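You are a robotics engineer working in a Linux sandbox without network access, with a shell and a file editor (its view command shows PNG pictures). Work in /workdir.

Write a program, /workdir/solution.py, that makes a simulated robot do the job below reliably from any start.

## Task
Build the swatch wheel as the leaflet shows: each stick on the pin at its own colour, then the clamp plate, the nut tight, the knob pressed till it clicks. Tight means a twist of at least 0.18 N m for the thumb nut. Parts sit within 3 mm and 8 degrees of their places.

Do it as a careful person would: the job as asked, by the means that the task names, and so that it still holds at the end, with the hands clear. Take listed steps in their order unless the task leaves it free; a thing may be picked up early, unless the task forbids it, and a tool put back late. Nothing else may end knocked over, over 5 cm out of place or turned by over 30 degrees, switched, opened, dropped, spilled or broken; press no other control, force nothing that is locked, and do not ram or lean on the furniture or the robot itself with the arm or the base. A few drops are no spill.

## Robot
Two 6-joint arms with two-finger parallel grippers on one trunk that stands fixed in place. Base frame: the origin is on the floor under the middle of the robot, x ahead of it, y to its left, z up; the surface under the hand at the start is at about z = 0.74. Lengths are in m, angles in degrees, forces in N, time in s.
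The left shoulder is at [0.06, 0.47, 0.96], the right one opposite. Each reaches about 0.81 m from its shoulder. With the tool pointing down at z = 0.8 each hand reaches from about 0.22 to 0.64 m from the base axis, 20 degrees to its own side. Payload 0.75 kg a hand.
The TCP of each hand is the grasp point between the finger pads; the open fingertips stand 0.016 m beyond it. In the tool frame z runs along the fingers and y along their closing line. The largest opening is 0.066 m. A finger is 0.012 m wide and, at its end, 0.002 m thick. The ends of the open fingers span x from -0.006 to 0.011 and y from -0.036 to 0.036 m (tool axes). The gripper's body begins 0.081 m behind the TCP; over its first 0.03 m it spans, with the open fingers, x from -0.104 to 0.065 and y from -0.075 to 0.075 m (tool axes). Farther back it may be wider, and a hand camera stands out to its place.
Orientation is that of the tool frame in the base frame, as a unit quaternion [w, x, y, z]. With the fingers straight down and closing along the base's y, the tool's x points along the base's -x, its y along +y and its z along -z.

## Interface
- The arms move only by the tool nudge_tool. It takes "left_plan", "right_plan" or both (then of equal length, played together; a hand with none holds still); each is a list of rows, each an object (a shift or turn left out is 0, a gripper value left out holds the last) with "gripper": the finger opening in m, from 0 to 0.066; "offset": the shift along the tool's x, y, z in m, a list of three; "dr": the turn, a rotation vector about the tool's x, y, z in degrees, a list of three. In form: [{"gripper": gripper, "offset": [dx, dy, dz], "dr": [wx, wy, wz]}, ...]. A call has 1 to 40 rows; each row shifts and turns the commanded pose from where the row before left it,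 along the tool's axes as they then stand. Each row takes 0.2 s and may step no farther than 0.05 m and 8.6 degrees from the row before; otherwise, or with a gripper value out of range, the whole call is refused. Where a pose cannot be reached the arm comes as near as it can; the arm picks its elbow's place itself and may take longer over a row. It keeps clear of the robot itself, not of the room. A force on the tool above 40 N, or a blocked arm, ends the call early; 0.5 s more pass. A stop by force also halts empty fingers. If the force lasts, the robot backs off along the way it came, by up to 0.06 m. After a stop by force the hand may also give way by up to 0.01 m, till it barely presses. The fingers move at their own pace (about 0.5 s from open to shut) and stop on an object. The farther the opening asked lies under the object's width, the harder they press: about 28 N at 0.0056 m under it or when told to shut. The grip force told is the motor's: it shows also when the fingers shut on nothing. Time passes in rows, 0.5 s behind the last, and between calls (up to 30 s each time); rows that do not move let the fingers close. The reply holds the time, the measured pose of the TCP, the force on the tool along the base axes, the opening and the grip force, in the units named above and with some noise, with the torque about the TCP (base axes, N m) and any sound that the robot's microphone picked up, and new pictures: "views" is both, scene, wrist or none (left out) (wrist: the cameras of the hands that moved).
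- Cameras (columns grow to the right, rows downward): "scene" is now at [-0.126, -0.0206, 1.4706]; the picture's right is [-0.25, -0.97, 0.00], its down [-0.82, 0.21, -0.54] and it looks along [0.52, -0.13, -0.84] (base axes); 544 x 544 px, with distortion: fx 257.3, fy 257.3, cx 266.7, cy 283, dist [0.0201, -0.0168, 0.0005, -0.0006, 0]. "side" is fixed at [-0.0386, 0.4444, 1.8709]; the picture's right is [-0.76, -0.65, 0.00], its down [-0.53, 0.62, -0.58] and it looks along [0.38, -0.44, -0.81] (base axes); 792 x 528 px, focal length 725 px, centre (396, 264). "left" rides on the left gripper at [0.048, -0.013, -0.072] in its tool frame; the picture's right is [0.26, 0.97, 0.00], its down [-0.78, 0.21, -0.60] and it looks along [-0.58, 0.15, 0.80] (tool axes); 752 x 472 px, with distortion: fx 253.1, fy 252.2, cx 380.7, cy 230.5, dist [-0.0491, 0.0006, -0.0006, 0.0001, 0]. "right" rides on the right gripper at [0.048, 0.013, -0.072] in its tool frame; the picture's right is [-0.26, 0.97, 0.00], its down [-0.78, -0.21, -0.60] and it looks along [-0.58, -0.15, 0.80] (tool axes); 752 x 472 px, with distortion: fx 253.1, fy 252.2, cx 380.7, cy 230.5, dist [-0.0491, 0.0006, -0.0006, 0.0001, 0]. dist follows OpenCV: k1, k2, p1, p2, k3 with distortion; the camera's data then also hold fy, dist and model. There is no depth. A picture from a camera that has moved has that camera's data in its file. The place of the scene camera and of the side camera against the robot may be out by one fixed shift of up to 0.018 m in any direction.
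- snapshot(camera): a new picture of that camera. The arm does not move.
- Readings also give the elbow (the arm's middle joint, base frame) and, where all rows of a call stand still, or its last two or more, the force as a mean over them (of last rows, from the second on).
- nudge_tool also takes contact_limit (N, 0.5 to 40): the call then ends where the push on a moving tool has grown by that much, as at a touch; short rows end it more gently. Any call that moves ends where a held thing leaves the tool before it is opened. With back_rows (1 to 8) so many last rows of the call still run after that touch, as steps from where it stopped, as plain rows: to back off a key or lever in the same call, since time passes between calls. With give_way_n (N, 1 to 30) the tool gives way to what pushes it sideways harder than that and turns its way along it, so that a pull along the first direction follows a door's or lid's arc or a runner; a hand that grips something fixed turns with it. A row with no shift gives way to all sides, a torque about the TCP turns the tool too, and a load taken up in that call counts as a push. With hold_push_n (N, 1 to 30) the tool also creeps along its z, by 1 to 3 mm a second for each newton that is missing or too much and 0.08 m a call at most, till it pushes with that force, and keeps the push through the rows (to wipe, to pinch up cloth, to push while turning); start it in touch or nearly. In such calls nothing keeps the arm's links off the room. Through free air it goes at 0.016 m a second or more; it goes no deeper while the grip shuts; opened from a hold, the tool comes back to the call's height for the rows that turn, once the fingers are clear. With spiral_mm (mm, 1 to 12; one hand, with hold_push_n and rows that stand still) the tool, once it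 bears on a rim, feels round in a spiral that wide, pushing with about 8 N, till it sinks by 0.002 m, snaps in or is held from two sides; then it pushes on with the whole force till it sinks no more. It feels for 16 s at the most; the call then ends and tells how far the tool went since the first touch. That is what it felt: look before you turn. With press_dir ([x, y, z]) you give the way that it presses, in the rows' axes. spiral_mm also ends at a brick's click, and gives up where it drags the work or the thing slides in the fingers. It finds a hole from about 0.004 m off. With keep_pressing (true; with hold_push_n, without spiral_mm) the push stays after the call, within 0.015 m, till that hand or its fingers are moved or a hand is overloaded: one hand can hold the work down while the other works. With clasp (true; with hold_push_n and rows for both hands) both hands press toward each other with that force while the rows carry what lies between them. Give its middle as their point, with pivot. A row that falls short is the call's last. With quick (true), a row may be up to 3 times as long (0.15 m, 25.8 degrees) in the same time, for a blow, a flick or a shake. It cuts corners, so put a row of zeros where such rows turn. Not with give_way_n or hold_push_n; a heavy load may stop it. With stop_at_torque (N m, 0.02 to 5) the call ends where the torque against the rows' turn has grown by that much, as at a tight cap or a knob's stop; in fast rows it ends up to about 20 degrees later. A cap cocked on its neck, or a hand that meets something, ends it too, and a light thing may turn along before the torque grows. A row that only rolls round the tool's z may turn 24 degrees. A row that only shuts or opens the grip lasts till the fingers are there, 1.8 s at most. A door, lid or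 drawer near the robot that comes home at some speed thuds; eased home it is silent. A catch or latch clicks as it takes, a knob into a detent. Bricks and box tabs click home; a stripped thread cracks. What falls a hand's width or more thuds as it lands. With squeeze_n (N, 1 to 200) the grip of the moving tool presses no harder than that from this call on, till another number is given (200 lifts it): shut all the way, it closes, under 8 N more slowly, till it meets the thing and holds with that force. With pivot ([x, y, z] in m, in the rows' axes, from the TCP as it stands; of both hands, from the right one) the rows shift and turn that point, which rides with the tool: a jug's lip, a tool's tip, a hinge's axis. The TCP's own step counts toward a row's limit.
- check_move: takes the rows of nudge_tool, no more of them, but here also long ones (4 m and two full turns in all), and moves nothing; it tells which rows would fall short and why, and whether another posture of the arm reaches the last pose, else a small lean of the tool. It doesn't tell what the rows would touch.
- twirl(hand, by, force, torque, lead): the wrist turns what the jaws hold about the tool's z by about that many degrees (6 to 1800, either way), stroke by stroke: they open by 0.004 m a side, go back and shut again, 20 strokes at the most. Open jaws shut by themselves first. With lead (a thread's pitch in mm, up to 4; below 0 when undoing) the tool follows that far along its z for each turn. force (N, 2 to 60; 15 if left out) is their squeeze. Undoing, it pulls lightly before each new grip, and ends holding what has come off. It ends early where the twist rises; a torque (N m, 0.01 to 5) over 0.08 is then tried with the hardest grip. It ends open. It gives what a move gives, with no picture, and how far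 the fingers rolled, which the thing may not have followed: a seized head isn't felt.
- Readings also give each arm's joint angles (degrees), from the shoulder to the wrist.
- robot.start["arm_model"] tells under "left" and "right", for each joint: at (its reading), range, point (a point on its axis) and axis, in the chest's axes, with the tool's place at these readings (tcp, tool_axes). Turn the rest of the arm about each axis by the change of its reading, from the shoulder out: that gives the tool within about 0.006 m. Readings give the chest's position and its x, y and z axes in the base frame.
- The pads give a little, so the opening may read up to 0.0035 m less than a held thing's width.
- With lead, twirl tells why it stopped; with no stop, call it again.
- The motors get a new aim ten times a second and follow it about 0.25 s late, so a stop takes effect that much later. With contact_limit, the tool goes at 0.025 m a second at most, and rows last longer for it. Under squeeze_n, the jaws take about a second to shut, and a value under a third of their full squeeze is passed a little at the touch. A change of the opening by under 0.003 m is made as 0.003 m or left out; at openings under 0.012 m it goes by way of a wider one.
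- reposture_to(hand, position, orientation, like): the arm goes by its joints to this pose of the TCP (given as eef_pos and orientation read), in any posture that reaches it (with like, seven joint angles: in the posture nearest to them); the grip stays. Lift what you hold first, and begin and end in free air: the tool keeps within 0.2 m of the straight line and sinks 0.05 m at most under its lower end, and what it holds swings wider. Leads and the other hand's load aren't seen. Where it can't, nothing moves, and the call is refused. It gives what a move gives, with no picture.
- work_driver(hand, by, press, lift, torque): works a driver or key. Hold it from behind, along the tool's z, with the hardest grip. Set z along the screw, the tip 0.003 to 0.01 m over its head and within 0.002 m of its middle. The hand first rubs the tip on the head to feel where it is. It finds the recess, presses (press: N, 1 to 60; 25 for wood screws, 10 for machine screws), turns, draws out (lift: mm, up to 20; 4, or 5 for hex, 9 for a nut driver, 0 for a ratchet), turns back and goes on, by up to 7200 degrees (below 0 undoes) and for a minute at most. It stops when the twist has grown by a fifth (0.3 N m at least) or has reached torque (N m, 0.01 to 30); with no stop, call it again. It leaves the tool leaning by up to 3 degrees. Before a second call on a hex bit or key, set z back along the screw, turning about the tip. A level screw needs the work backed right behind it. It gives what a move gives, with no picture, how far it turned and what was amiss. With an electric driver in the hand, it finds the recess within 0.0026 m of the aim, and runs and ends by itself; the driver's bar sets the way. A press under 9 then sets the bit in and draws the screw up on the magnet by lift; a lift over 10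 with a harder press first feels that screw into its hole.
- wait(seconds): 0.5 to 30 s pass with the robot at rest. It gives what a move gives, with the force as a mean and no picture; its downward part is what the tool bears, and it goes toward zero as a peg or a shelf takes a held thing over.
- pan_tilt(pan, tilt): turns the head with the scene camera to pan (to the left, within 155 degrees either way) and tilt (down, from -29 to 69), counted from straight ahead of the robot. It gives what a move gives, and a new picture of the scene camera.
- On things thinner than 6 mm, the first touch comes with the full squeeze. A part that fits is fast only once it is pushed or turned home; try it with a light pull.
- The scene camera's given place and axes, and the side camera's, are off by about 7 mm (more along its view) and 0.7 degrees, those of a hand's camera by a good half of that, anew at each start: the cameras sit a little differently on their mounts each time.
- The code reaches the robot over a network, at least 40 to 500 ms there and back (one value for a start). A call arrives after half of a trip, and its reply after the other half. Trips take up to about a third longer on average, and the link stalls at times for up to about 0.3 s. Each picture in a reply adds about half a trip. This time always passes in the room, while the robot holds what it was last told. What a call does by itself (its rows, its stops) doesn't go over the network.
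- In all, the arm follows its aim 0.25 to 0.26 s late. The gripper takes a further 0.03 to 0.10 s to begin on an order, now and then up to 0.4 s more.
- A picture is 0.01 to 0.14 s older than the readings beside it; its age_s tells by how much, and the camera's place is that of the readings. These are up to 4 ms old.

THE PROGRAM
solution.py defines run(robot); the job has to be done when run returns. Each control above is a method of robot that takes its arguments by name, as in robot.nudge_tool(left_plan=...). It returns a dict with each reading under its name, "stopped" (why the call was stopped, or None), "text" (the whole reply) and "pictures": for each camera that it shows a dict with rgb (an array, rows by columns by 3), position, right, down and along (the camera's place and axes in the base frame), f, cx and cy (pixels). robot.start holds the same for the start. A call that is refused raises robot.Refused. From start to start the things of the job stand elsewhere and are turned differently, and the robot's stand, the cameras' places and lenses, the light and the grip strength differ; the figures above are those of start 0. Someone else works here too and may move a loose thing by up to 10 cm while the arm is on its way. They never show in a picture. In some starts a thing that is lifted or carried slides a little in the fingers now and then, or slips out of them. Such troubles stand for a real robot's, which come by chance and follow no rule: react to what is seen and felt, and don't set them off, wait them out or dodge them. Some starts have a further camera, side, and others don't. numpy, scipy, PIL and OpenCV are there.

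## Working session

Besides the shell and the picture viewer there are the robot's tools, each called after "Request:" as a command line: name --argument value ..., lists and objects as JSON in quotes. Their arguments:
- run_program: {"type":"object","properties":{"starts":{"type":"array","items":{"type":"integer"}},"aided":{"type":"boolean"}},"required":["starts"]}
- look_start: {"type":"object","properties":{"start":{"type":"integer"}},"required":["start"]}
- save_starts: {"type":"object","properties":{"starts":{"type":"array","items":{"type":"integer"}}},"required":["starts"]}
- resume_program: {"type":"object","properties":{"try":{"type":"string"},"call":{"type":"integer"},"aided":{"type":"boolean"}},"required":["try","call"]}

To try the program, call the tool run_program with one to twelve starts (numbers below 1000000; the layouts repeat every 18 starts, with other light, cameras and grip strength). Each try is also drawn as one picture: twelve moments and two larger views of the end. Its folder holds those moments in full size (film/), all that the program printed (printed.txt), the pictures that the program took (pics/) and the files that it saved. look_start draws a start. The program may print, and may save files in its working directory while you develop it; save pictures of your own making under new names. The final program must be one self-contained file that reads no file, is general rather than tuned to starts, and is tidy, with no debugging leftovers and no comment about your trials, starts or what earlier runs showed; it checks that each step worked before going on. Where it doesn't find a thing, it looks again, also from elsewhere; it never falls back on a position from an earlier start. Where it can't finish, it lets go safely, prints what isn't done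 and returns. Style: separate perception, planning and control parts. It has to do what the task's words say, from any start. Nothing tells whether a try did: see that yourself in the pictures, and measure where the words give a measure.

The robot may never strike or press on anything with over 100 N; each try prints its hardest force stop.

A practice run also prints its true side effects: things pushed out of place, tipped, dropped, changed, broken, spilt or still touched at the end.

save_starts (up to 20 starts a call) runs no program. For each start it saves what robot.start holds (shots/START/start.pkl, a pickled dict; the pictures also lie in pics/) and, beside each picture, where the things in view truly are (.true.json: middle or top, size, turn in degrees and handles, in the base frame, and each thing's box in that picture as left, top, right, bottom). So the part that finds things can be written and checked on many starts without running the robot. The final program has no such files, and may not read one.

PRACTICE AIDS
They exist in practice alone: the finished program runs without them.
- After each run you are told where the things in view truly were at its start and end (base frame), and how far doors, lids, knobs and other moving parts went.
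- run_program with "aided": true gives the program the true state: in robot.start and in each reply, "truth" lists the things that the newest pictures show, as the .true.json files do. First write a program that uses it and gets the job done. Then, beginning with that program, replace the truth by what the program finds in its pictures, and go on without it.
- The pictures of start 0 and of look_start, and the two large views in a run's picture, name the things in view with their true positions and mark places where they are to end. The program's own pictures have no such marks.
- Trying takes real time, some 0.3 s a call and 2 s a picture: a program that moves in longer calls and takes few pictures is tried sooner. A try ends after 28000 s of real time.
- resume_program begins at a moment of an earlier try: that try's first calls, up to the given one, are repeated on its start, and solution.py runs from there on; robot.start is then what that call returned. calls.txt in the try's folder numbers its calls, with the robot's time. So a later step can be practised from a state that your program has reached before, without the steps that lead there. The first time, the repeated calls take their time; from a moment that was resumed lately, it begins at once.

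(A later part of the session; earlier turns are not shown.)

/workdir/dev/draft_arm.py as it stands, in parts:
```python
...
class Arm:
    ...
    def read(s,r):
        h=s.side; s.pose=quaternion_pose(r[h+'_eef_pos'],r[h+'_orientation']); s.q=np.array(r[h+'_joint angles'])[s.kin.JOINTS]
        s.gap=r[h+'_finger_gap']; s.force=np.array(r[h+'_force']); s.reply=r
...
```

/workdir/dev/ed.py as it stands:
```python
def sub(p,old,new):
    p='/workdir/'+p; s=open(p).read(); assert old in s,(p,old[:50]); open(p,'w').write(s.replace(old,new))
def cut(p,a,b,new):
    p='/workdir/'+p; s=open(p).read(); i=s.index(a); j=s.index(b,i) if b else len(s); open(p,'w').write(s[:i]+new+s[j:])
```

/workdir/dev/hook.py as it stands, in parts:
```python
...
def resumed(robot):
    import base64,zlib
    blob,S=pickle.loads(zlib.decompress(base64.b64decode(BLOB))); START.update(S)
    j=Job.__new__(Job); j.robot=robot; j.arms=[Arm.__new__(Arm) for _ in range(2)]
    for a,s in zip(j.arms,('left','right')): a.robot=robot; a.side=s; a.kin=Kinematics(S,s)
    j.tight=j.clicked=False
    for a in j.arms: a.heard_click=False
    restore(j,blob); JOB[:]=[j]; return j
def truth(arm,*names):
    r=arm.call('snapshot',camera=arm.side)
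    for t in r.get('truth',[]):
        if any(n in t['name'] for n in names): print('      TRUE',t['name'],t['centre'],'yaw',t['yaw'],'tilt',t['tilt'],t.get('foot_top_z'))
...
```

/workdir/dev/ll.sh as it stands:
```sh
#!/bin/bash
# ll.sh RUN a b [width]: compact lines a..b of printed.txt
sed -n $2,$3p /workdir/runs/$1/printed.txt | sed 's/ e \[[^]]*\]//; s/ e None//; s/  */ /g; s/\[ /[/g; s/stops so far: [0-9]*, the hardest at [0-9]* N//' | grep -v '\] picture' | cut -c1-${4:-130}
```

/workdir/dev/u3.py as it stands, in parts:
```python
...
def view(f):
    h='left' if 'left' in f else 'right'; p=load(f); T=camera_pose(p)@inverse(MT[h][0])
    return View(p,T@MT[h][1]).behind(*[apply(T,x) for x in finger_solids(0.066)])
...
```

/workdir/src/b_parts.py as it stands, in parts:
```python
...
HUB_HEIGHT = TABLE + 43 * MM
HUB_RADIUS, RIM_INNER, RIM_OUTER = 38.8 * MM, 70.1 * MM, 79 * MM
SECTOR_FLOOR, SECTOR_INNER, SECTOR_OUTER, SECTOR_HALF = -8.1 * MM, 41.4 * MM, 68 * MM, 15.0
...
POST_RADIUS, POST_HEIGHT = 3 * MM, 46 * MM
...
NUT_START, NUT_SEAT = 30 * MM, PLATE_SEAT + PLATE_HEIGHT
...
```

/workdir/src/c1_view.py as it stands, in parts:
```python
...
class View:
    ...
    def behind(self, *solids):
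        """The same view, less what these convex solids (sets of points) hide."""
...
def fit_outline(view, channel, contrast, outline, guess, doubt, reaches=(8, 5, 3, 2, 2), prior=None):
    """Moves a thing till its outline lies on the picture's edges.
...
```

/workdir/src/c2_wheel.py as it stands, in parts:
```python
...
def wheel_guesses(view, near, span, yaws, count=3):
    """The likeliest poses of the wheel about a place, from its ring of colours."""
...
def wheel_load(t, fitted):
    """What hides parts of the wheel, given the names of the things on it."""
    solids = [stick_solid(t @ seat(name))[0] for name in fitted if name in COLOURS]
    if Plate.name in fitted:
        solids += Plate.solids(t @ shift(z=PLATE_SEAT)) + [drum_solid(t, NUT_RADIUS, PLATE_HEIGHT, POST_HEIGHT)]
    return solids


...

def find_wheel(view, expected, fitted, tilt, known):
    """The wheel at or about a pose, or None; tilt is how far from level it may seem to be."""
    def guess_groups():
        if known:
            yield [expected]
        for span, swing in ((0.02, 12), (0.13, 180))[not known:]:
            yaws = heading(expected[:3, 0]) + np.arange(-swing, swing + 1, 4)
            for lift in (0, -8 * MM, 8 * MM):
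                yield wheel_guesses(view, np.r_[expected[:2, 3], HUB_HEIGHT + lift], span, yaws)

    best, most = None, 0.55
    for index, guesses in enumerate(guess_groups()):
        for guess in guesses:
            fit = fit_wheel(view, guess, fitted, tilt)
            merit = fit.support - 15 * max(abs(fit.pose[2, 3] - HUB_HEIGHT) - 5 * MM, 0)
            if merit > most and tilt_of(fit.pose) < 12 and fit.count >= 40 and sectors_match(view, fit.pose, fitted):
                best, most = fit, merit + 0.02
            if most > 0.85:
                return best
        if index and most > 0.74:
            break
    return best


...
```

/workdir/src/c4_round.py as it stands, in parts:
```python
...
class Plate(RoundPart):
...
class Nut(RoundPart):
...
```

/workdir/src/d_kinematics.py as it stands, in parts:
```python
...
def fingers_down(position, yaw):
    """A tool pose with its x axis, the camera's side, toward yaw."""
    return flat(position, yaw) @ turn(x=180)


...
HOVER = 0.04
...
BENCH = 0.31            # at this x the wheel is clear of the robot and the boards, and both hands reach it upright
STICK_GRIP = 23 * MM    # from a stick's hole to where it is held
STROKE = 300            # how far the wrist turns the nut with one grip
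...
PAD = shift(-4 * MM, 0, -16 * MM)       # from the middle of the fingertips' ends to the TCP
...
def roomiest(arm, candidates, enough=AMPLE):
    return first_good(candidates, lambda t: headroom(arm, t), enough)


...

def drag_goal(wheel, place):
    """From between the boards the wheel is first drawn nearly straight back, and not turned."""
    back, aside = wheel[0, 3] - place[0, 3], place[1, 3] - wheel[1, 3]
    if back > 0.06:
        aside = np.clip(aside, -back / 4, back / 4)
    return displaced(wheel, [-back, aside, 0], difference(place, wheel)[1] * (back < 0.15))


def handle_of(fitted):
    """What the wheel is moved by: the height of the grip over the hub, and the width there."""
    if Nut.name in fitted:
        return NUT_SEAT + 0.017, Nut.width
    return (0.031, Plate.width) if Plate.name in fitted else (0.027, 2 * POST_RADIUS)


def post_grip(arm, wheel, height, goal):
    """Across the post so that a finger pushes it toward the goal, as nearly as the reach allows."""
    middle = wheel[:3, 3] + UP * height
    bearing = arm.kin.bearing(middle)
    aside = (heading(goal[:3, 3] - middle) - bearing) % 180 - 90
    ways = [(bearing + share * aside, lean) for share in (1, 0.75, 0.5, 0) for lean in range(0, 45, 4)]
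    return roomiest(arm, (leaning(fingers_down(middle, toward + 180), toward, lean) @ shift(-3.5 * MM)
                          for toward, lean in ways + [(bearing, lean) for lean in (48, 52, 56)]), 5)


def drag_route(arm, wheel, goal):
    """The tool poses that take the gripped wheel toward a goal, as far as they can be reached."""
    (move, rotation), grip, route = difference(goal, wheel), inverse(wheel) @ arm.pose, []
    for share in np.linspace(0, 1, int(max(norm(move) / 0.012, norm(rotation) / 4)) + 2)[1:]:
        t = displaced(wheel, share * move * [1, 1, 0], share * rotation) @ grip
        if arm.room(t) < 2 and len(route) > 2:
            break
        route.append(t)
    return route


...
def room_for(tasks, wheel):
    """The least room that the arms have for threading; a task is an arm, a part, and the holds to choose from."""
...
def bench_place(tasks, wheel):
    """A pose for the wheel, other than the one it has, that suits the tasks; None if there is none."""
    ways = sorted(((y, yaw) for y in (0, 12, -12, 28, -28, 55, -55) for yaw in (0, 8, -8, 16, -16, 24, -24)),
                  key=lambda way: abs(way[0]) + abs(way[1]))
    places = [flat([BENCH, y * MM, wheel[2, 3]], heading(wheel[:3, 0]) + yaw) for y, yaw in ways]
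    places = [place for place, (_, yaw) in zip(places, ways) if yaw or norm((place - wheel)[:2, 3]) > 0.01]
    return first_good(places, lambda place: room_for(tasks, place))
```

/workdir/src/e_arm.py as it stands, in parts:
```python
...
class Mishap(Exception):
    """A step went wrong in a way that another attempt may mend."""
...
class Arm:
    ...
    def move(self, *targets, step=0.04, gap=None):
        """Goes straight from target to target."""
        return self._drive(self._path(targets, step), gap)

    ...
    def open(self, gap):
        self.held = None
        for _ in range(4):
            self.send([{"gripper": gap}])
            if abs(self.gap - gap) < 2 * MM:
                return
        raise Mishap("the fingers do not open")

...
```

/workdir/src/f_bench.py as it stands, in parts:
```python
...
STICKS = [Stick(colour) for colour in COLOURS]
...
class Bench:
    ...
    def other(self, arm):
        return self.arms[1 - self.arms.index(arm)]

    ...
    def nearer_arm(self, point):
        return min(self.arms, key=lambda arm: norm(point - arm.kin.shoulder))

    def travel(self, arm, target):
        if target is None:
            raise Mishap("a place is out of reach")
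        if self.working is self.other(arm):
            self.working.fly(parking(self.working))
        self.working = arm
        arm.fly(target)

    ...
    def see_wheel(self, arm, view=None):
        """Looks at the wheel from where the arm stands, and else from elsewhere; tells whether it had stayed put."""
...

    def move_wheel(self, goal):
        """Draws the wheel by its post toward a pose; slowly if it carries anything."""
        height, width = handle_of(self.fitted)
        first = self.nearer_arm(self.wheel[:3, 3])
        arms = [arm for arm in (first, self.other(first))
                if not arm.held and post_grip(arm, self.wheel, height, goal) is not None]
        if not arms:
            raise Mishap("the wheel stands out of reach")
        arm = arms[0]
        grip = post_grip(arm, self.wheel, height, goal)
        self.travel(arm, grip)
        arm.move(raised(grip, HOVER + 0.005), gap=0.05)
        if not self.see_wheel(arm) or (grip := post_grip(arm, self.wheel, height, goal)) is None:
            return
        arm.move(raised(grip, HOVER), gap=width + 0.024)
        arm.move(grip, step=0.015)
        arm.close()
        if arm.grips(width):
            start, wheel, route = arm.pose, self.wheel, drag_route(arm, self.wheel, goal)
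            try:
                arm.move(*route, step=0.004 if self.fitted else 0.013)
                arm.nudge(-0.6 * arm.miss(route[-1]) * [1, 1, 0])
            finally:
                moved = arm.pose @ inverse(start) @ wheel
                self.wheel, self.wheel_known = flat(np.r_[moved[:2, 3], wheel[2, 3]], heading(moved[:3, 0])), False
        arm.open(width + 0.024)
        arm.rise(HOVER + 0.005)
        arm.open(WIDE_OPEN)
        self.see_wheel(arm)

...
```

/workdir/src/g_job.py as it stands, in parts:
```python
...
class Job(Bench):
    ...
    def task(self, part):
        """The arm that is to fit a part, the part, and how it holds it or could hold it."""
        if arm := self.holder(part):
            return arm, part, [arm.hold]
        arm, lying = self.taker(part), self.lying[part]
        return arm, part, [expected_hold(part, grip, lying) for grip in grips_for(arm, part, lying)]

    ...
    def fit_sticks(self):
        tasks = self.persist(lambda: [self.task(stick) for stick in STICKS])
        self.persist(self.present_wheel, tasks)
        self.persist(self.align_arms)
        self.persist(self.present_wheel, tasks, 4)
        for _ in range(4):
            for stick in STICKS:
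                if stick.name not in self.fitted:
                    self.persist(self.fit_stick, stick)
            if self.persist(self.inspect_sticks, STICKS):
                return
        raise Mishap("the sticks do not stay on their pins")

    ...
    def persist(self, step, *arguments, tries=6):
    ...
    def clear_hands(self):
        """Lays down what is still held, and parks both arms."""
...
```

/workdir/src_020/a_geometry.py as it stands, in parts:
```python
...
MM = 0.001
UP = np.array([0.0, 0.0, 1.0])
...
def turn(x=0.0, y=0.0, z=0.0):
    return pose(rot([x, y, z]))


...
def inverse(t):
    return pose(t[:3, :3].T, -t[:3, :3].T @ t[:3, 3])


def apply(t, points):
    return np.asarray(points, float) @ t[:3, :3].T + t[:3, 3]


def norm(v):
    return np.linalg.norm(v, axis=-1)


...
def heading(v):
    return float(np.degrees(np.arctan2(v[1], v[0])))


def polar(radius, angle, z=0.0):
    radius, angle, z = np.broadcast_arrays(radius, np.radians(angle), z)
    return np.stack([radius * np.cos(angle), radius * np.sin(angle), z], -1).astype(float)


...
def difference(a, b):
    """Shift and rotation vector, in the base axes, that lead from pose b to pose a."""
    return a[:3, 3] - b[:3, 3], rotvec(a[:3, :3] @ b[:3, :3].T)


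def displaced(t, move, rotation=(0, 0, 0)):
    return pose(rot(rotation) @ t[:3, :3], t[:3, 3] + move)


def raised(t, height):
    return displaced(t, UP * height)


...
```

View /workdir/v/a.png

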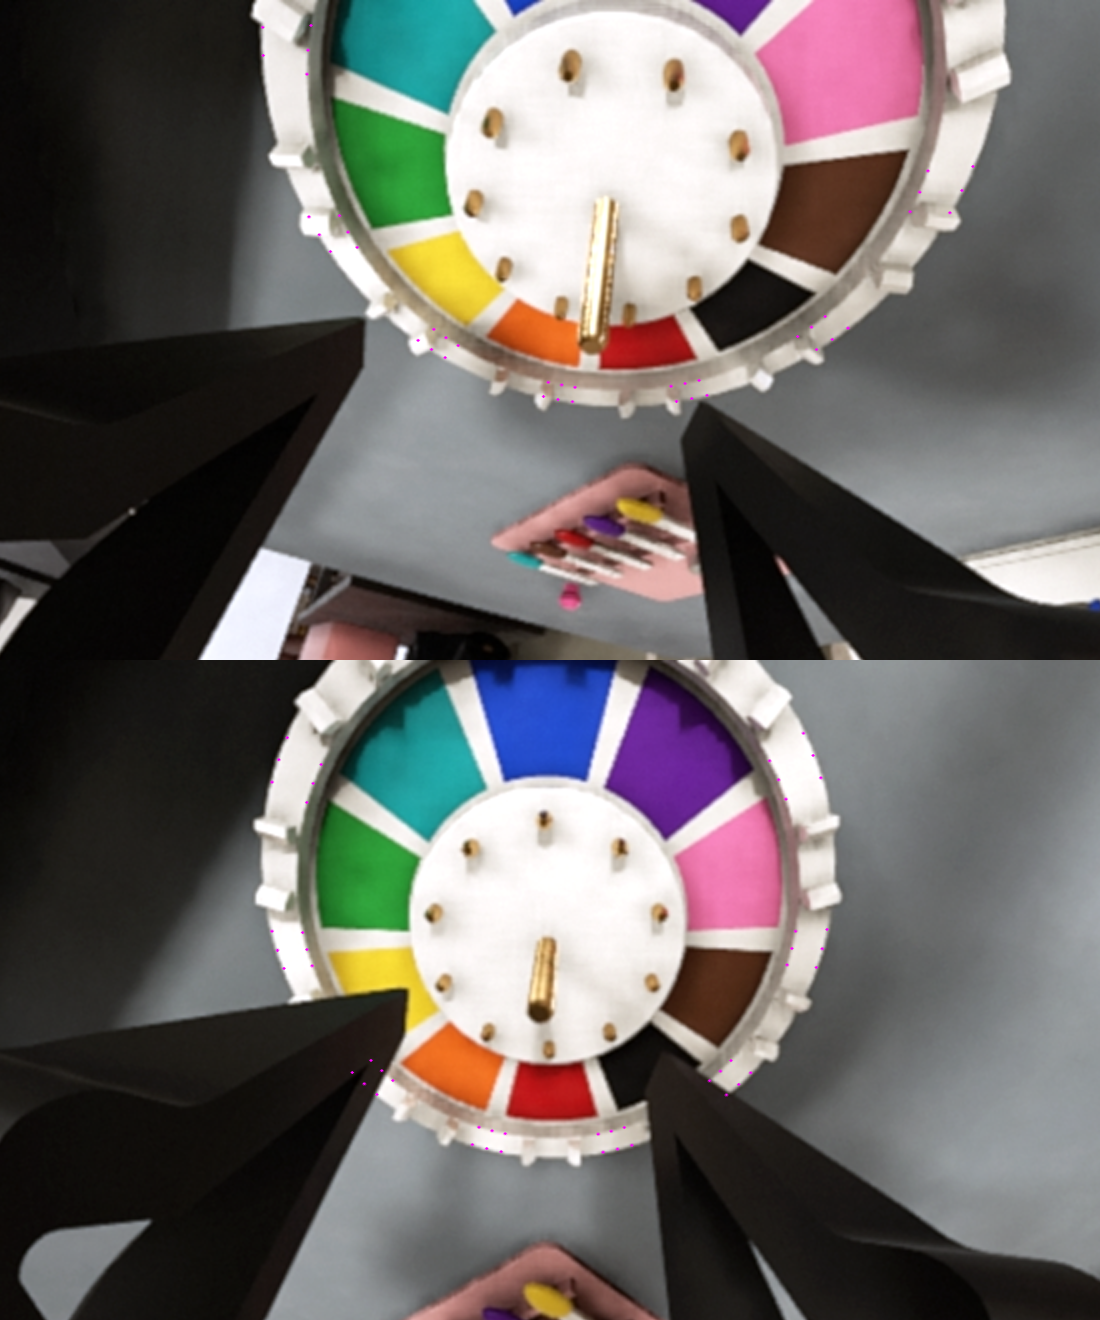

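```bash
cd /workdir; rm -rf src_021; cp -r src src_021; cat > /tmp/e.py <<'E'
exec(open('/workdir/dev/ed.py').read())
D='src/d_kinematics.py'; F='src/f_bench.py'; G='src/g_job.py'; W='src/c2_wheel.py'
cut(D,'def handle_of(fitted):','def post_grip(','')
sub(D,'''def drag_route(arm, wheel, goal):''','''def rim_grip(arm, wheel):
    """Straight down across the rim, between the places of two sticks."""
    middles = apply(wheel, polar((RIM_INNER + RIM_OUTER) / 2, np.arange(18, 360, 36), -5.5 * MM))
    return roomiest(arm, (fingers_down(middle, heading(middle - wheel[:3, 3]) + 90 * arm.sign) @ PAD
                          for middle in sorted(middles, key=lambda middle: norm(middle - arm.kin.shoulder))))


def wheel_grip(arm, wheel, goal, fitted):
    """The grip for moving the wheel to a goal, and the width there. The post would slip in a mere turn."""
    if norm((goal - wheel)[:2, 3]) < SHORT_WAY:
        return rim_grip(arm, wheel), RIM_OUTER - RIM_INNER
    if Nut.name in fitted:
        return post_grip(arm, wheel, NUT_SEAT + 0.017, goal), Nut.width
    if Plate.name in fitted:
        return post_grip(arm, wheel, 0.031, goal), Plate.width
    return post_grip(arm, wheel, 0.027, goal), 2 * POST_RADIUS


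def drag_route(arm, wheel, goal):''')
sub(D,'''STICK_GRIP = 23''','''SHORT_WAY = 0.011       # the wheel is not drawn by less than this
STICK_GRIP = 23''')
sub(D,"if yaw or norm((place - wheel)[:2, 3]) > 0.01]","if yaw or norm((place - wheel)[:2, 3]) > SHORT_WAY]")
cut(F,'    def move_wheel(self, goal):','        arm.move(raised(grip, HOVER), gap=width','''    def move_wheel(self, goal):
        """Draws or turns the wheel toward a pose; slowly if it carries anything."""
        first = self.nearer_arm(self.wheel[:3, 3])
        for arm in (first, self.other(first)):
            grip, width = wheel_grip(arm, self.wheel, goal, self.fitted)
            if grip is not None and not arm.held:
                break
        else:
            raise Mishap("the wheel stands out of reach")
        self.travel(arm, grip)
        arm.move(raised(grip, HOVER + 0.005), gap=0.05)
        before = self.wheel
        if not self.see_wheel(arm):
            return
        grip = self.wheel @ inverse(before) @ grip
''')
sub(W,'''        for span, swing in ((0.02, 12), (0.13, 180))[not known:]:
            yaws = heading(expected[:3, 0]) + np.arange(-swing, swing + 1, 4)
            for lift in (0, -8 * MM, 8 * MM):
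                yield wheel_guesses(view, np.r_[expected[:2, 3], HUB_HEIGHT + lift], span, yaws)
''','''            yield from by_colours(0.02, 12)
            yield [rough_wheel(view, expected, fitted)]
        yield from by_colours(0.13, 180)
''')
sub(W,'''    def guess_groups():
''','''    def by_colours(span, swing):
        yaws = heading(expected[:3, 0]) + np.arange(-swing, swing + 1, 4)
        for lift in (0, -8 * MM, 8 * MM):
            yield wheel_guesses(view, np.r_[expected[:2, 3], HUB_HEIGHT + lift], span, yaws)

    def guess_groups():
''')
sub(W,'''def find_wheel(view''','''def rough_wheel(view, guess, fitted):
    """A better guess for a wheel that is close to the camera, where a small error is many pixels."""
    scale = view.focal[0] / norm(guess[:3, 3] - view.eye)
    reaches = [max(int(scale * reach * MM), 6) for reach in (14, 11, 8, 5)]
    return fit_outline(view.behind(*wheel_load(guess, fitted)), view.white, 25, wheel_outline, guess,
                       [0.015, 0.015, 0.015, 2, 2, 3], reaches).pose


def find_wheel(view''')
E
python3 /tmp/e.py; cat dev/ed.py; sed -n '/def move_wheel/,/---- Loose/p' src/f_bench.py
```

```text
def sub(p,old,new):
    p='/workdir/'+p; s=open(p).read(); assert old in s,(p,old[:50]); open(p,'w').write(s.replace(old,new))
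def cut(p,a,b,new):
    p='/workdir/'+p; s=open(p).read(); i=s.index(a); j=s.index(b,i) if b else len(s); open(p,'w').write(s[:i]+new+s[j:])
    def move_wheel(self, goal):
        """Draws or turns the wheel toward a pose; slowly if it carries anything."""
        first = self.nearer_arm(self.wheel[:3, 3])
        for arm in (first, self.other(first)):
            grip, width = wheel_grip(arm, self.wheel, goal, self.fitted)
            if grip is not None and not arm.held:
                break
        else:
            raise Mishap("the wheel stands out of reach")
        self.travel(arm, grip)
        arm.move(raised(grip, HOVER + 0.005), gap=0.05)
        before = self.wheel
        if not self.see_wheel(arm):
            return
        grip = self.wheel @ inverse(before) @ grip
        arm.move(raised(grip, HOVER), gap=width + 0.024)
        arm.move(grip, step=0.015)
        arm.close()
        if arm.grips(width):
            start, wheel, route = arm.pose, self.wheel, drag_route(arm, self.wheel, goal)
            try:
                arm.move(*route, step=0.004 if self.fitted else 0.013)
                arm.nudge(-0.6 * arm.miss(route[-1]) * [1, 1, 0])
            finally:
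                moved = arm.pose @ inverse(start) @ wheel
                self.wheel, self.wheel_known = flat(np.r_[moved[:2, 3], wheel[2, 3]], heading(moved[:3, 0])), False
        arm.open(width + 0.024)
        arm.rise(HOVER + 0.005)
        arm.open(WIDE_OPEN)
        self.see_wheel(arm)

    def present_wheel(self, tasks, wanted=0):
        """Sees to it that the wheel stands clear, and where the arms have room for the tasks; if possible, the
        room wanted."""
        for moves in range(9):
            if not self.wheel_known:
                self.locate_wheel()
            clear = self.fitted or -0.012 < self.wheel[0, 3] - BENCH < 0.04
            room = room_for(tasks, self.wheel) if clear else -1.0
            if room > (wanted if moves < 5 else 0):
                return
            place = bench_place(tasks, self.wheel)
            if clear and (place is None or room_for(tasks, place) < max(room, 0) + 1):
                return
            if place is None:
                place = flat([BENCH, 0, self.wheel[2, 3]], heading(self.wheel[:3, 0]))
            self.move_wheel(drag_goal(self.wheel, place))
        raise Mishap("the wheel cannot be brought within reach")

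    # ---- Loose parts
```

```bash
cd /workdir; cat > /tmp/e.py <<'E'
exec(open('/workdir/dev/ed.py').read())
D='src/d_kinematics.py'; F='src/f_bench.py'; G='src/g_job.py'
sub(F,'''        """Sees to it that the wheel stands clear, and where the arms have room for the tasks; if possible, the
        room wanted."""
        for moves in range(9):''','''        """Brings the wheel clear of the boards, and as far as may be to where the arms have room for the tasks."""
        for moves in range(8):''')
sub(F,'''            self.move_wheel(drag_goal(self.wheel, place))
        raise Mishap("the wheel cannot be brought within reach")
''','''            self.move_wheel(drag_goal(self.wheel, place))
        if not clear:
            raise Mishap("the wheel cannot be drawn out")
''')
sub(F,"(wanted if moves < 5 else 0)","(wanted if moves < 4 else 0)")
sub(G,'''        self.persist(self.present_wheel, tasks)
        self.persist(self.align_arms)''','''        self.persist(self.present_wheel, [])
        self.persist(self.align_arms)''')
E
python3 /tmp/e.py; grep -n "# align\|# move_wheel" runs/021_start10/printed.txt | head -4; cat > /tmp/exp.py <<'E'

def run(robot):
    j=resumed(robot)
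    tasks=[j.task(s) for s in STICKS]
    j.persist(j.present_wheel,[])
    j.persist(j.align_arms)
    print('room',room_for(tasks,j.wheel))
    j.persist(j.present_wheel,tasks,4)
    print('room',room_for(tasks,j.wheel))
    for arm in j.arms:
        for yaw in (8,-16):
            truth(j.working,'wheel base')
            j.nearer_arm=lambda p:arm
            j.move_wheel(displaced(j.wheel,0,[0,0,yaw]))
    truth(j.working,'wheel base')
    j.clear_hands()
E
dev/rs.sh 021_start10 46 /tmp/exp.py; ls runs | tail -3; sed -n 44,48p runs/021_start10/calls.txt | cut -c1-120
```

```text
49:# move_wheel
65:# move_wheel
81:# move_wheel
97:# move_wheel
021_start4
021_start6
021_start9
44 92.1 s nudge_tool
45 93.2 s nudge_tool
46 93.4 s snapshot
47 95.7 s nudge_tool
48 97.4 s reposture_to
```

Request:
resume_program --try "021_start10" --call 46 --aided true

```text
start 10: the program ran to its end; ended at 176 s after 66 calls; force stops 0; side effects: none; picture: runs/022_start10/film.png
truly, at the start (base frame, m): swatch wheel base middle [0.573, 0.079, 0.784], turned -142.0 degrees; swatch stick middle [0.495, -0.21, 0.759], turned 180.0 degrees; swatch stick middle [0.516, 0.36, 0.759], turned 175.0 degrees; swatch stick middle [0.495, -0.14, 0.759], turned 180.0 degrees; swatch stick middle [0.509, 0.291, 0.759], turned 175.0 degrees; swatch stick middle [0.495, -0.28, 0.759], turned 180.0 degrees; swatch stick middle [0.519, 0.395, 0.759], turned 175.0 degrees; swatch stick middle [0.495, -0.175, 0.759], turned 180.0 degrees; swatch stick middle [0.506, 0.256, 0.759], turned 175.0 degrees; swatch stick middle [0.495, -0.245, 0.759], turned 180.0 degrees; swatch stick middle [0.513, 0.325, 0.759], turned 175.0 degrees; clamp plate middle [0.617, 0.316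, 0.756], turned -95.0 degrees; thumb nut middle [0.576, -0.181, 0.752], turned 100.0 degrees; gem knob middle [0.567, -0.355, 0.752], turned 96.0 degrees; right swatch board middle [0.545, -0.21, 0.748], turned -90.0 degrees
truly, at the end (base frame, m): swatch wheel base middle [0.312, 0.021, 0.784], turned -141.0 degrees; swatch stick middle [0.495, -0.21, 0.759], turned 180.0 degrees; swatch stick middle [0.516, 0.36, 0.759], turned 175.0 degrees; swatch stick middle [0.495, -0.14, 0.759], turned 180.0 degrees; swatch stick middle [0.509, 0.291, 0.759], turned 175.0 degrees; swatch stick middle [0.495, -0.28, 0.759], turned 180.0 degrees; swatch stick middle [0.519, 0.395, 0.759], turned 175.0 degrees; swatch stick middle [0.495, -0.175, 0.759], turned 180.0 degrees; swatch stick middle [0.506, 0.256, 0.759], turned 175.0 degrees; swatch stick middle [0.495, -0.245, 0.759], turned 180.0 degrees; swatch stick middle [0.513, 0.325, 0.759], turned 175.0 degrees; clamp plate middle [0.617, 0.316, 0.756], turned -95.0 degrees; thumb nut middle [0.576, -0.181, 0.752], turned 100.0 degrees; gem knob middle [0.567, -0.355, 0.752], turned 96.0 degrees; left swatch board middle [0.562, 0.321, 0.748], turned -95.0 degrees; right swatch board middle [0.545, -0.21, 0.748], turned -90.0 degrees
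 [ 0.1 -0.6 -0.5  0.  -0.3  1. ] q [ 67  39  84  -3  58 118] F [-4.7, -12.4, -0.3] g 11.2 31 tw 0.22
  [105 168] r 1 [258.8 -28.  795.6] e [ 0.1 -0.6 -0.5  0.  -0.3  1.5] q [ 67  39  84  -3  58 118] F [1.4, 2.5, 0.1] g 33.0 0 tw 0.03
  [106 170] r 5 [259.3 -25.7 841.2] e [ 0.1 -2.9 -0.1  0.1 -0.1  0.1] q [ 67  35  82  -2  64 117] F [-0.2, 0.2, -6.3] g 33.0 0 tw 0.03
  [107 171] r 1 [259.3 -25.3 842.3] e [ 0.1 -2.8 -0.   0.1 -0.1  0. ] q [ 67  35  82  -2  64 117] F [2.3, 4.3, -5.6] g 65.9 0 tw 0.01
  [108] picture
    find_wheel False -> [313.9  21.4 783.3] tilt(0.0 0.0) yaw -50.8 s0.99 n231
  [109] picture
      TRUE swatch wheel base [0.312, 0.021, 0.784] yaw -141.0 tilt 0 [0.74, 0.829]
# recover
  [110 173] r 1 [259.3 -25.3 842.3] e [ 0.1 -2.8 -0.   0.1 -0.1  0. ] q [ 67  35  82  -2  64 117] F [1.1, 3.6, -5.6] g 65.9 0 tw 0.05
  [111 174] r 4 [259.4 -24.  871.4] e [ 0.1 -2.9 -0.4  0.1  0.1  0. ] q [ 67  33  79  -2  69 117] F [-0.3, 0.9, -5.3] g 65.9 0 tw -0.02
  [112 176] r repost [ 351.2 -460.   900.5] e None q [  3  -3 127  -2  56   2] F [8.7, 1.2, -0.8] g 65.9 0 tw -0.04
cpu 8
```

```bash
cd /workdir; dev/ll.sh 022_start10 1 130 140 | grep -v "^ *$" | head -100
```

```text
# locate_wheel
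 [47 97] l 3 [306.4 11.9 875.7] q [60 25 94 6 39 -16] F [-0.3, 1.3, -6.4] g 65.9 0 tw 0.03
 [48 98] l repost [315.3 11.7 913.9] q [61 37 62 -1 81 1] F [-6.5, 14.1, -2.0] g 65.9 0 tw 0.01
 find_wheel False -> [312. 20.5 782.9] tilt(1.5 0.1) yaw -42.1 s1.00 n313
# align_arms
# locate_wheel left
 find_wheel True -> [315.5 20.6 782.9] tilt(0.0 0.0) yaw -42.1 s1.00 n313
# locate_wheel right
 [51 102] l repost [352. 458.6 901.2] q [2 -4 126 0 57 3] F [7.9, -1.9, 0.9] g 65.9 0 tw -0.03
 [52 104] r repost [316.4 9.3 915.8] q [63 36 64 -2 73 0] F [-6.3, -11.8, -1.4] g 65.9 0 tw -0.02
 find_wheel True -> [315.2 19. 780.1] tilt(0.2 0.2) yaw -37.6 s0.98 n321
# locate_wheel left
 [54 106] r repost [351.9 -459.5 900.3] q [4 -3 126 -3 57 6] F [7.8, 0.7, -1.1] g 65.9 0 tw -0.01
 [55 108] l repost [316.2 9.6 912.6] q [61 39 59 0 83 0] F [-7.4, 14.3, -3.0] g 65.9 0 tw -0.00
 find_wheel True -> [315.1 21.6 782.6] tilt(0.0 -0.0) yaw -42.0 s0.99 n311
 aligned right [-0.6 1. 2.9] [2.4 -1.3 -2.2]
 aligned left [0.7 -1. 0.4] [-0.2 -1.3 2.2]
room 7.0
room 7.0
 TRUE swatch wheel base [0.313, 0.019, 0.784] yaw -129.0 tilt 0 [0.74, 0.829]
# move_wheel
 [58 112] l repost [280.4 84.8 878.1] q [60 24 92 -1 64 90] F [5.7, -10.4, -1.1] g 65.9 0 tw -0.04
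 [59 113] l 3 [280. 85.3 841.8] q [60 27 95 0 59 91] F [2.1, -3.1, 4.3] g 49.9 0 tw -0.05
 find_wheel True -> [313.6 17.7 784.3] tilt(0.0 0.8) yaw -40.2 s0.95 n190
 [61 114] l 3 [277.9 84.9 835.6] q [60 28 96 0 57 90] F [1.7, -2.5, 3.5] g 33.0 0 tw 0.00
 [62 116] l 4 [279.6 83.9 795.5] q [60 32 97 0 52 90] F [-0.1, -0.1, 1.4] g 33.0 0 tw 0.04
 [63 117] l 1 [279.6 83.9 795.2] q [60 32 97 0 52 89] F [2.2, -1.6, 4.8] g 11.2 31 tw -0.23
 [64 119] l 5 [271.2 79.5 795.8] q [62 32 97 0 51 97] F [3.1, -8.6, -6.0] g 11.2 31 tw -0.38
 [65 120] l 2 [271.1 79.4 795.8] q [62 32 97 0 51 97] F [1.2, -4.3, -6.8] g 11.2 31 tw -0.37
 [66 121] l 1 [271. 79.4 795.9] q [62 32 97 0 51 97] F [-0.9, 2.2, -0.3] g 33.0 0 tw -0.03
 [67 123] l 5 [271.5 79.5 842.4] q [62 27 95 0 58 99] F [-0.9, 0.7, -5.6] g 33.0 0 tw 0.02
 [68 124] l 1 [271.3 79.4 843. ] q [62 27 95 0 58 99] F [0.6, -1.8, -4.8] g 65.9 0 tw 0.04
 find_wheel False -> [312.2 18.3 783. ] tilt(-0.0 -0.0) yaw -33.7 s0.96 n214
 TRUE swatch wheel base [0.312, 0.019, 0.784] yaw -123.0 tilt 0 [0.74, 0.829]
# move_wheel
 [71 126] l 3 [269. 79.1 840.1] q [62 27 95 0 58 98] F [-3.2, 6.8, 1.8] g 49.9 0 tw 0.06
 find_wheel True -> [312.4 18.3 783.4] tilt(0.0 0.0) yaw -33.8 s0.93 n197
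 [73 128] l 3 [268. 77.8 834.6] q [62 28 95 0 57 98] F [0.3, -1.7, 3.1] g 33.0 0 tw -0.01
 [74 130] l 4 [269.3 77.2 795.8] q [62 32 96 0 52 98] F [1.3, -3.0, 3.5] g 33.0 0 tw -0.04
 [75 131] l 1 [268.8 77.6 795.3] q [62 32 96 0 52 98] F [-1.3, 1.3, 4.6] g 10.9 31 tw 0.02
 [76 133] l 6 [282.1 85.1 795.1] q [60 32 96 1 52 80] F [-3.3, 1.4, 6.0] g 11.5 31 tw 0.28
 [77 134] l 2 [283. 85.4 795.2] q [60 32 96 1 52 79] F [-6.3, 2.2, 3.7] g 11.5 31 tw 0.18
 [78 135] l 1 [288.2 87.4 795.7] q [59 32 96 0 52 79] F [-2.7, 5.4, 0.3] g 32.6 0 tw 0.00
 [79 137] l 6 [289.8 87.9 841.5] q [59 28 94 1 59 79] F [-1.0, 0.5, -6.1] g 32.6 0 tw -0.01
 [80 138] l 1 [289.8 87.5 842.6] q [59 27 94 1 59 79] F [-0.6, -1.1, -5.5] g 65.9 0 tw 0.01
 find_wheel False -> [314.7 20.4 782.9] tilt(0.0 -0.1) yaw -42.9 s0.94 n219
 TRUE swatch wheel base [0.315, 0.021, 0.784] yaw -132.0 tilt 0 [0.74, 0.829]
# move_wheel
 [83 140] l 3 [290. 87.6 877. ] q [59 24 92 1 64 79] F [-2.0, 2.4, -5.2] g 65.9 0 tw 0.02
 [84 142] l repost [352.7 460.3 901. ] q [2 -4 127 0 57 -1] F [9.1, -0.6, 0.0] g 65.9 0 tw -0.03
 [85 144] r repost [266.9 -36.3 876.6] q [65 31 81 -2 69 107] F [-4.8, -9.3, -0.7] g 65.9 0 tw 0.00
 [86 145] r 2 [268. -35.6 841.3] q [65 34 83 -3 64 107] F [-0.2, 1.4, 3.3] g 49.9 0 tw -0.01
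 find_wheel True -> [317.1 22.6 784.4] tilt(0.0 -0.7) yaw -41.9 s0.98 n211
 [88 147] r 3 [271.4 -35.8 836. ] q [65 35 83 -2 63 106] F [-0.6, 0.3, 3.9] g 33.0 0 tw 0.01
 [89 149] r 5 [270.5 -37.1 795.1] q [65 38 85 -2 57 106] F [0.0, 0.0, 3.1] g 33.0 0 tw 0.04
 [90 150] r 1 [270.6 -36.7 794.6] q [65 39 85 -2 57 105] F [-1.8, -2.2, 5.9] g 10.9 31 tw 0.26
 [91 151] r 4 [273.2 -40. 794.7] q [64 38 86 -2 56 98] F [2.9, 11.9, -5.0] g 10.9 31 tw -0.21
 [92 152] r 2 [274.8 -42.3 794.5] q [64 38 86 -2 56 98] F [2.7, 11.0, -5.3] g 10.9 31 tw -0.12
 [93 153] r 1 [276.2 -44.1 795.1] q [64 38 87 -2 56 98] F [4.8, 11.5, -3.7] g 33.0 0 tw -0.09
 [94 155] r 6 [278.1 -44.6 840.9] q [63 33 85 -2 62 97] F [-0.8, 0.0, -6.4] g 33.0 0 tw 0.04
 [95 156] r 1 [278.3 -44.7 840.9] q [63 33 85 -1 62 97] F [-0.1, 0.4, -5.0] g 65.9 0 tw 0.03
 find_wheel False -> [315.8 18.9 783.6] tilt(0.1 -0.0) yaw -37.7 s0.99 n223
 TRUE swatch wheel base [0.314, 0.018, 0.784] yaw -128.0 tilt 0 [0.74, 0.829]
# move_wheel
 [98 159] r 3 [276.2 -42.2 841. ] q [64 33 85 -2 62 101] F [-4.5, -8.9, 0.9] g 49.9 0 tw -0.05
 find_wheel True -> [316. 18.9 783.8] tilt(-0.0 -0.1) yaw -37.9 s0.99 n216
 [100 160] r 3 [275.6 -42.1 837.2] q [64 34 85 -2 62 101] F [1.9, 0.9, 3.9] g 33.0 0 tw 0.05
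 [101 162] r 4 [275.7 -41.1 796.5] q [64 38 86 -2 56 101] F [0.5, 2.5, 4.6] g 33.0 0 tw 0.04
 [102 163] r 1 [274.6 -41.5 796. ] q [64 38 86 -3 57 101] F [0.6, 0.0, 7.1] g 10.9 30 tw 0.19
 [103 165] r 6 [259.8 -28.4 795.8] q [66 39 84 -3 58 118] F [-2.7, -9.7, -1.2] g 11.2 31 tw 0.21
 [104 166] r 2 [258.9 -28. 795.6] q [67 39 84 -3 58 118] F [-4.7, -12.4, -0.3] g 11.2 31 tw 0.22
 [105 168] r 1 [258.8 -28. 795.6] q [67 39 84 -3 58 118] F [1.4, 2.5, 0.1] g 33.0 0 tw 0.03
 [106 170] r 5 [259.3 -25.7 841.2] q [67 35 82 -2 64 117] F [-0.2, 0.2, -6.3] g 33.0 0 tw 0.03
 [107 171] r 1 [259.3 -25.3 842.3] q [67 35 82 -2 64 117] F [2.3, 4.3, -5.6] g 65.9 0 tw 0.01
 find_wheel False -> [313.9 21.4 783.3] tilt(0.0 0.0) yaw -50.8 s0.99 n231
 TRUE swatch wheel base [0.312, 0.021, 0.784] yaw -141.0 tilt 0 [0.74, 0.829]
# recover
 [110 173] r 1 [259.3 -25.3 842.3] q [67 35 82 -2 64 117] F [1.1, 3.6, -5.6] g 65.9 0 tw 0.05
 [111 174] r 4 [259.4 -24. 871.4] q [67 33 79 -2 69 117] F [-0.3, 0.9, -5.3] g 65.9 0 tw -0.02
 [112 176] r repost [351.2 -460. 900.5] q [3 -3 127 -2 56 2] F [8.7, 1.2, -0.8] g 65.9 0 tw -0.04
cpu 8
```

```bash
cd /workdir; grep -n "RIM_OUTER" src/*.py | cut -c1-150; cat > /tmp/e.py <<'E'
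exec(open('/workdir/dev/ed.py').read())
D='src/d_kinematics.py'; F='src/f_bench.py'; G='src/g_job.py'
sub('src/b_parts.py',"70.1 * MM, 79 * MM","70.1 * MM, 81.5 * MM")
cut(D,'def drag_goal(','def post_grip(','''def drag_goal(wheel, place):
    """From between the boards the wheel is first drawn nearly straight back; a turn allows for the arm's give."""
    (move, (_, _, yaw)), back = difference(place, wheel), wheel[0, 3] - place[0, 3]
    aside = np.clip(move[1], -back / 4, back / 4) if back > 0.06 else move[1]
    return displaced(wheel, [-back, aside, 0], UP * (yaw + np.clip(yaw, -3, 3)) * (back < 0.15))


''')
E
python3 /tmp/e.py; dev/mk.sh; awk 'length>120' src/*.py
```

```text
src/b_parts.py:19:HUB_RADIUS, RIM_INNER, RIM_OUTER = 38.8 * MM, 70.1 * MM, 79 * MM
src/d_kinematics.py:210:    middles = apply(wheel, polar((RIM_INNER + RIM_OUTER) / 2, np.arange(18, 360, 36), -5.5 * MM))
src/d_kinematics.py:218:        return rim_grip(arm, wheel), RIM_OUTER - RIM_INNER
```

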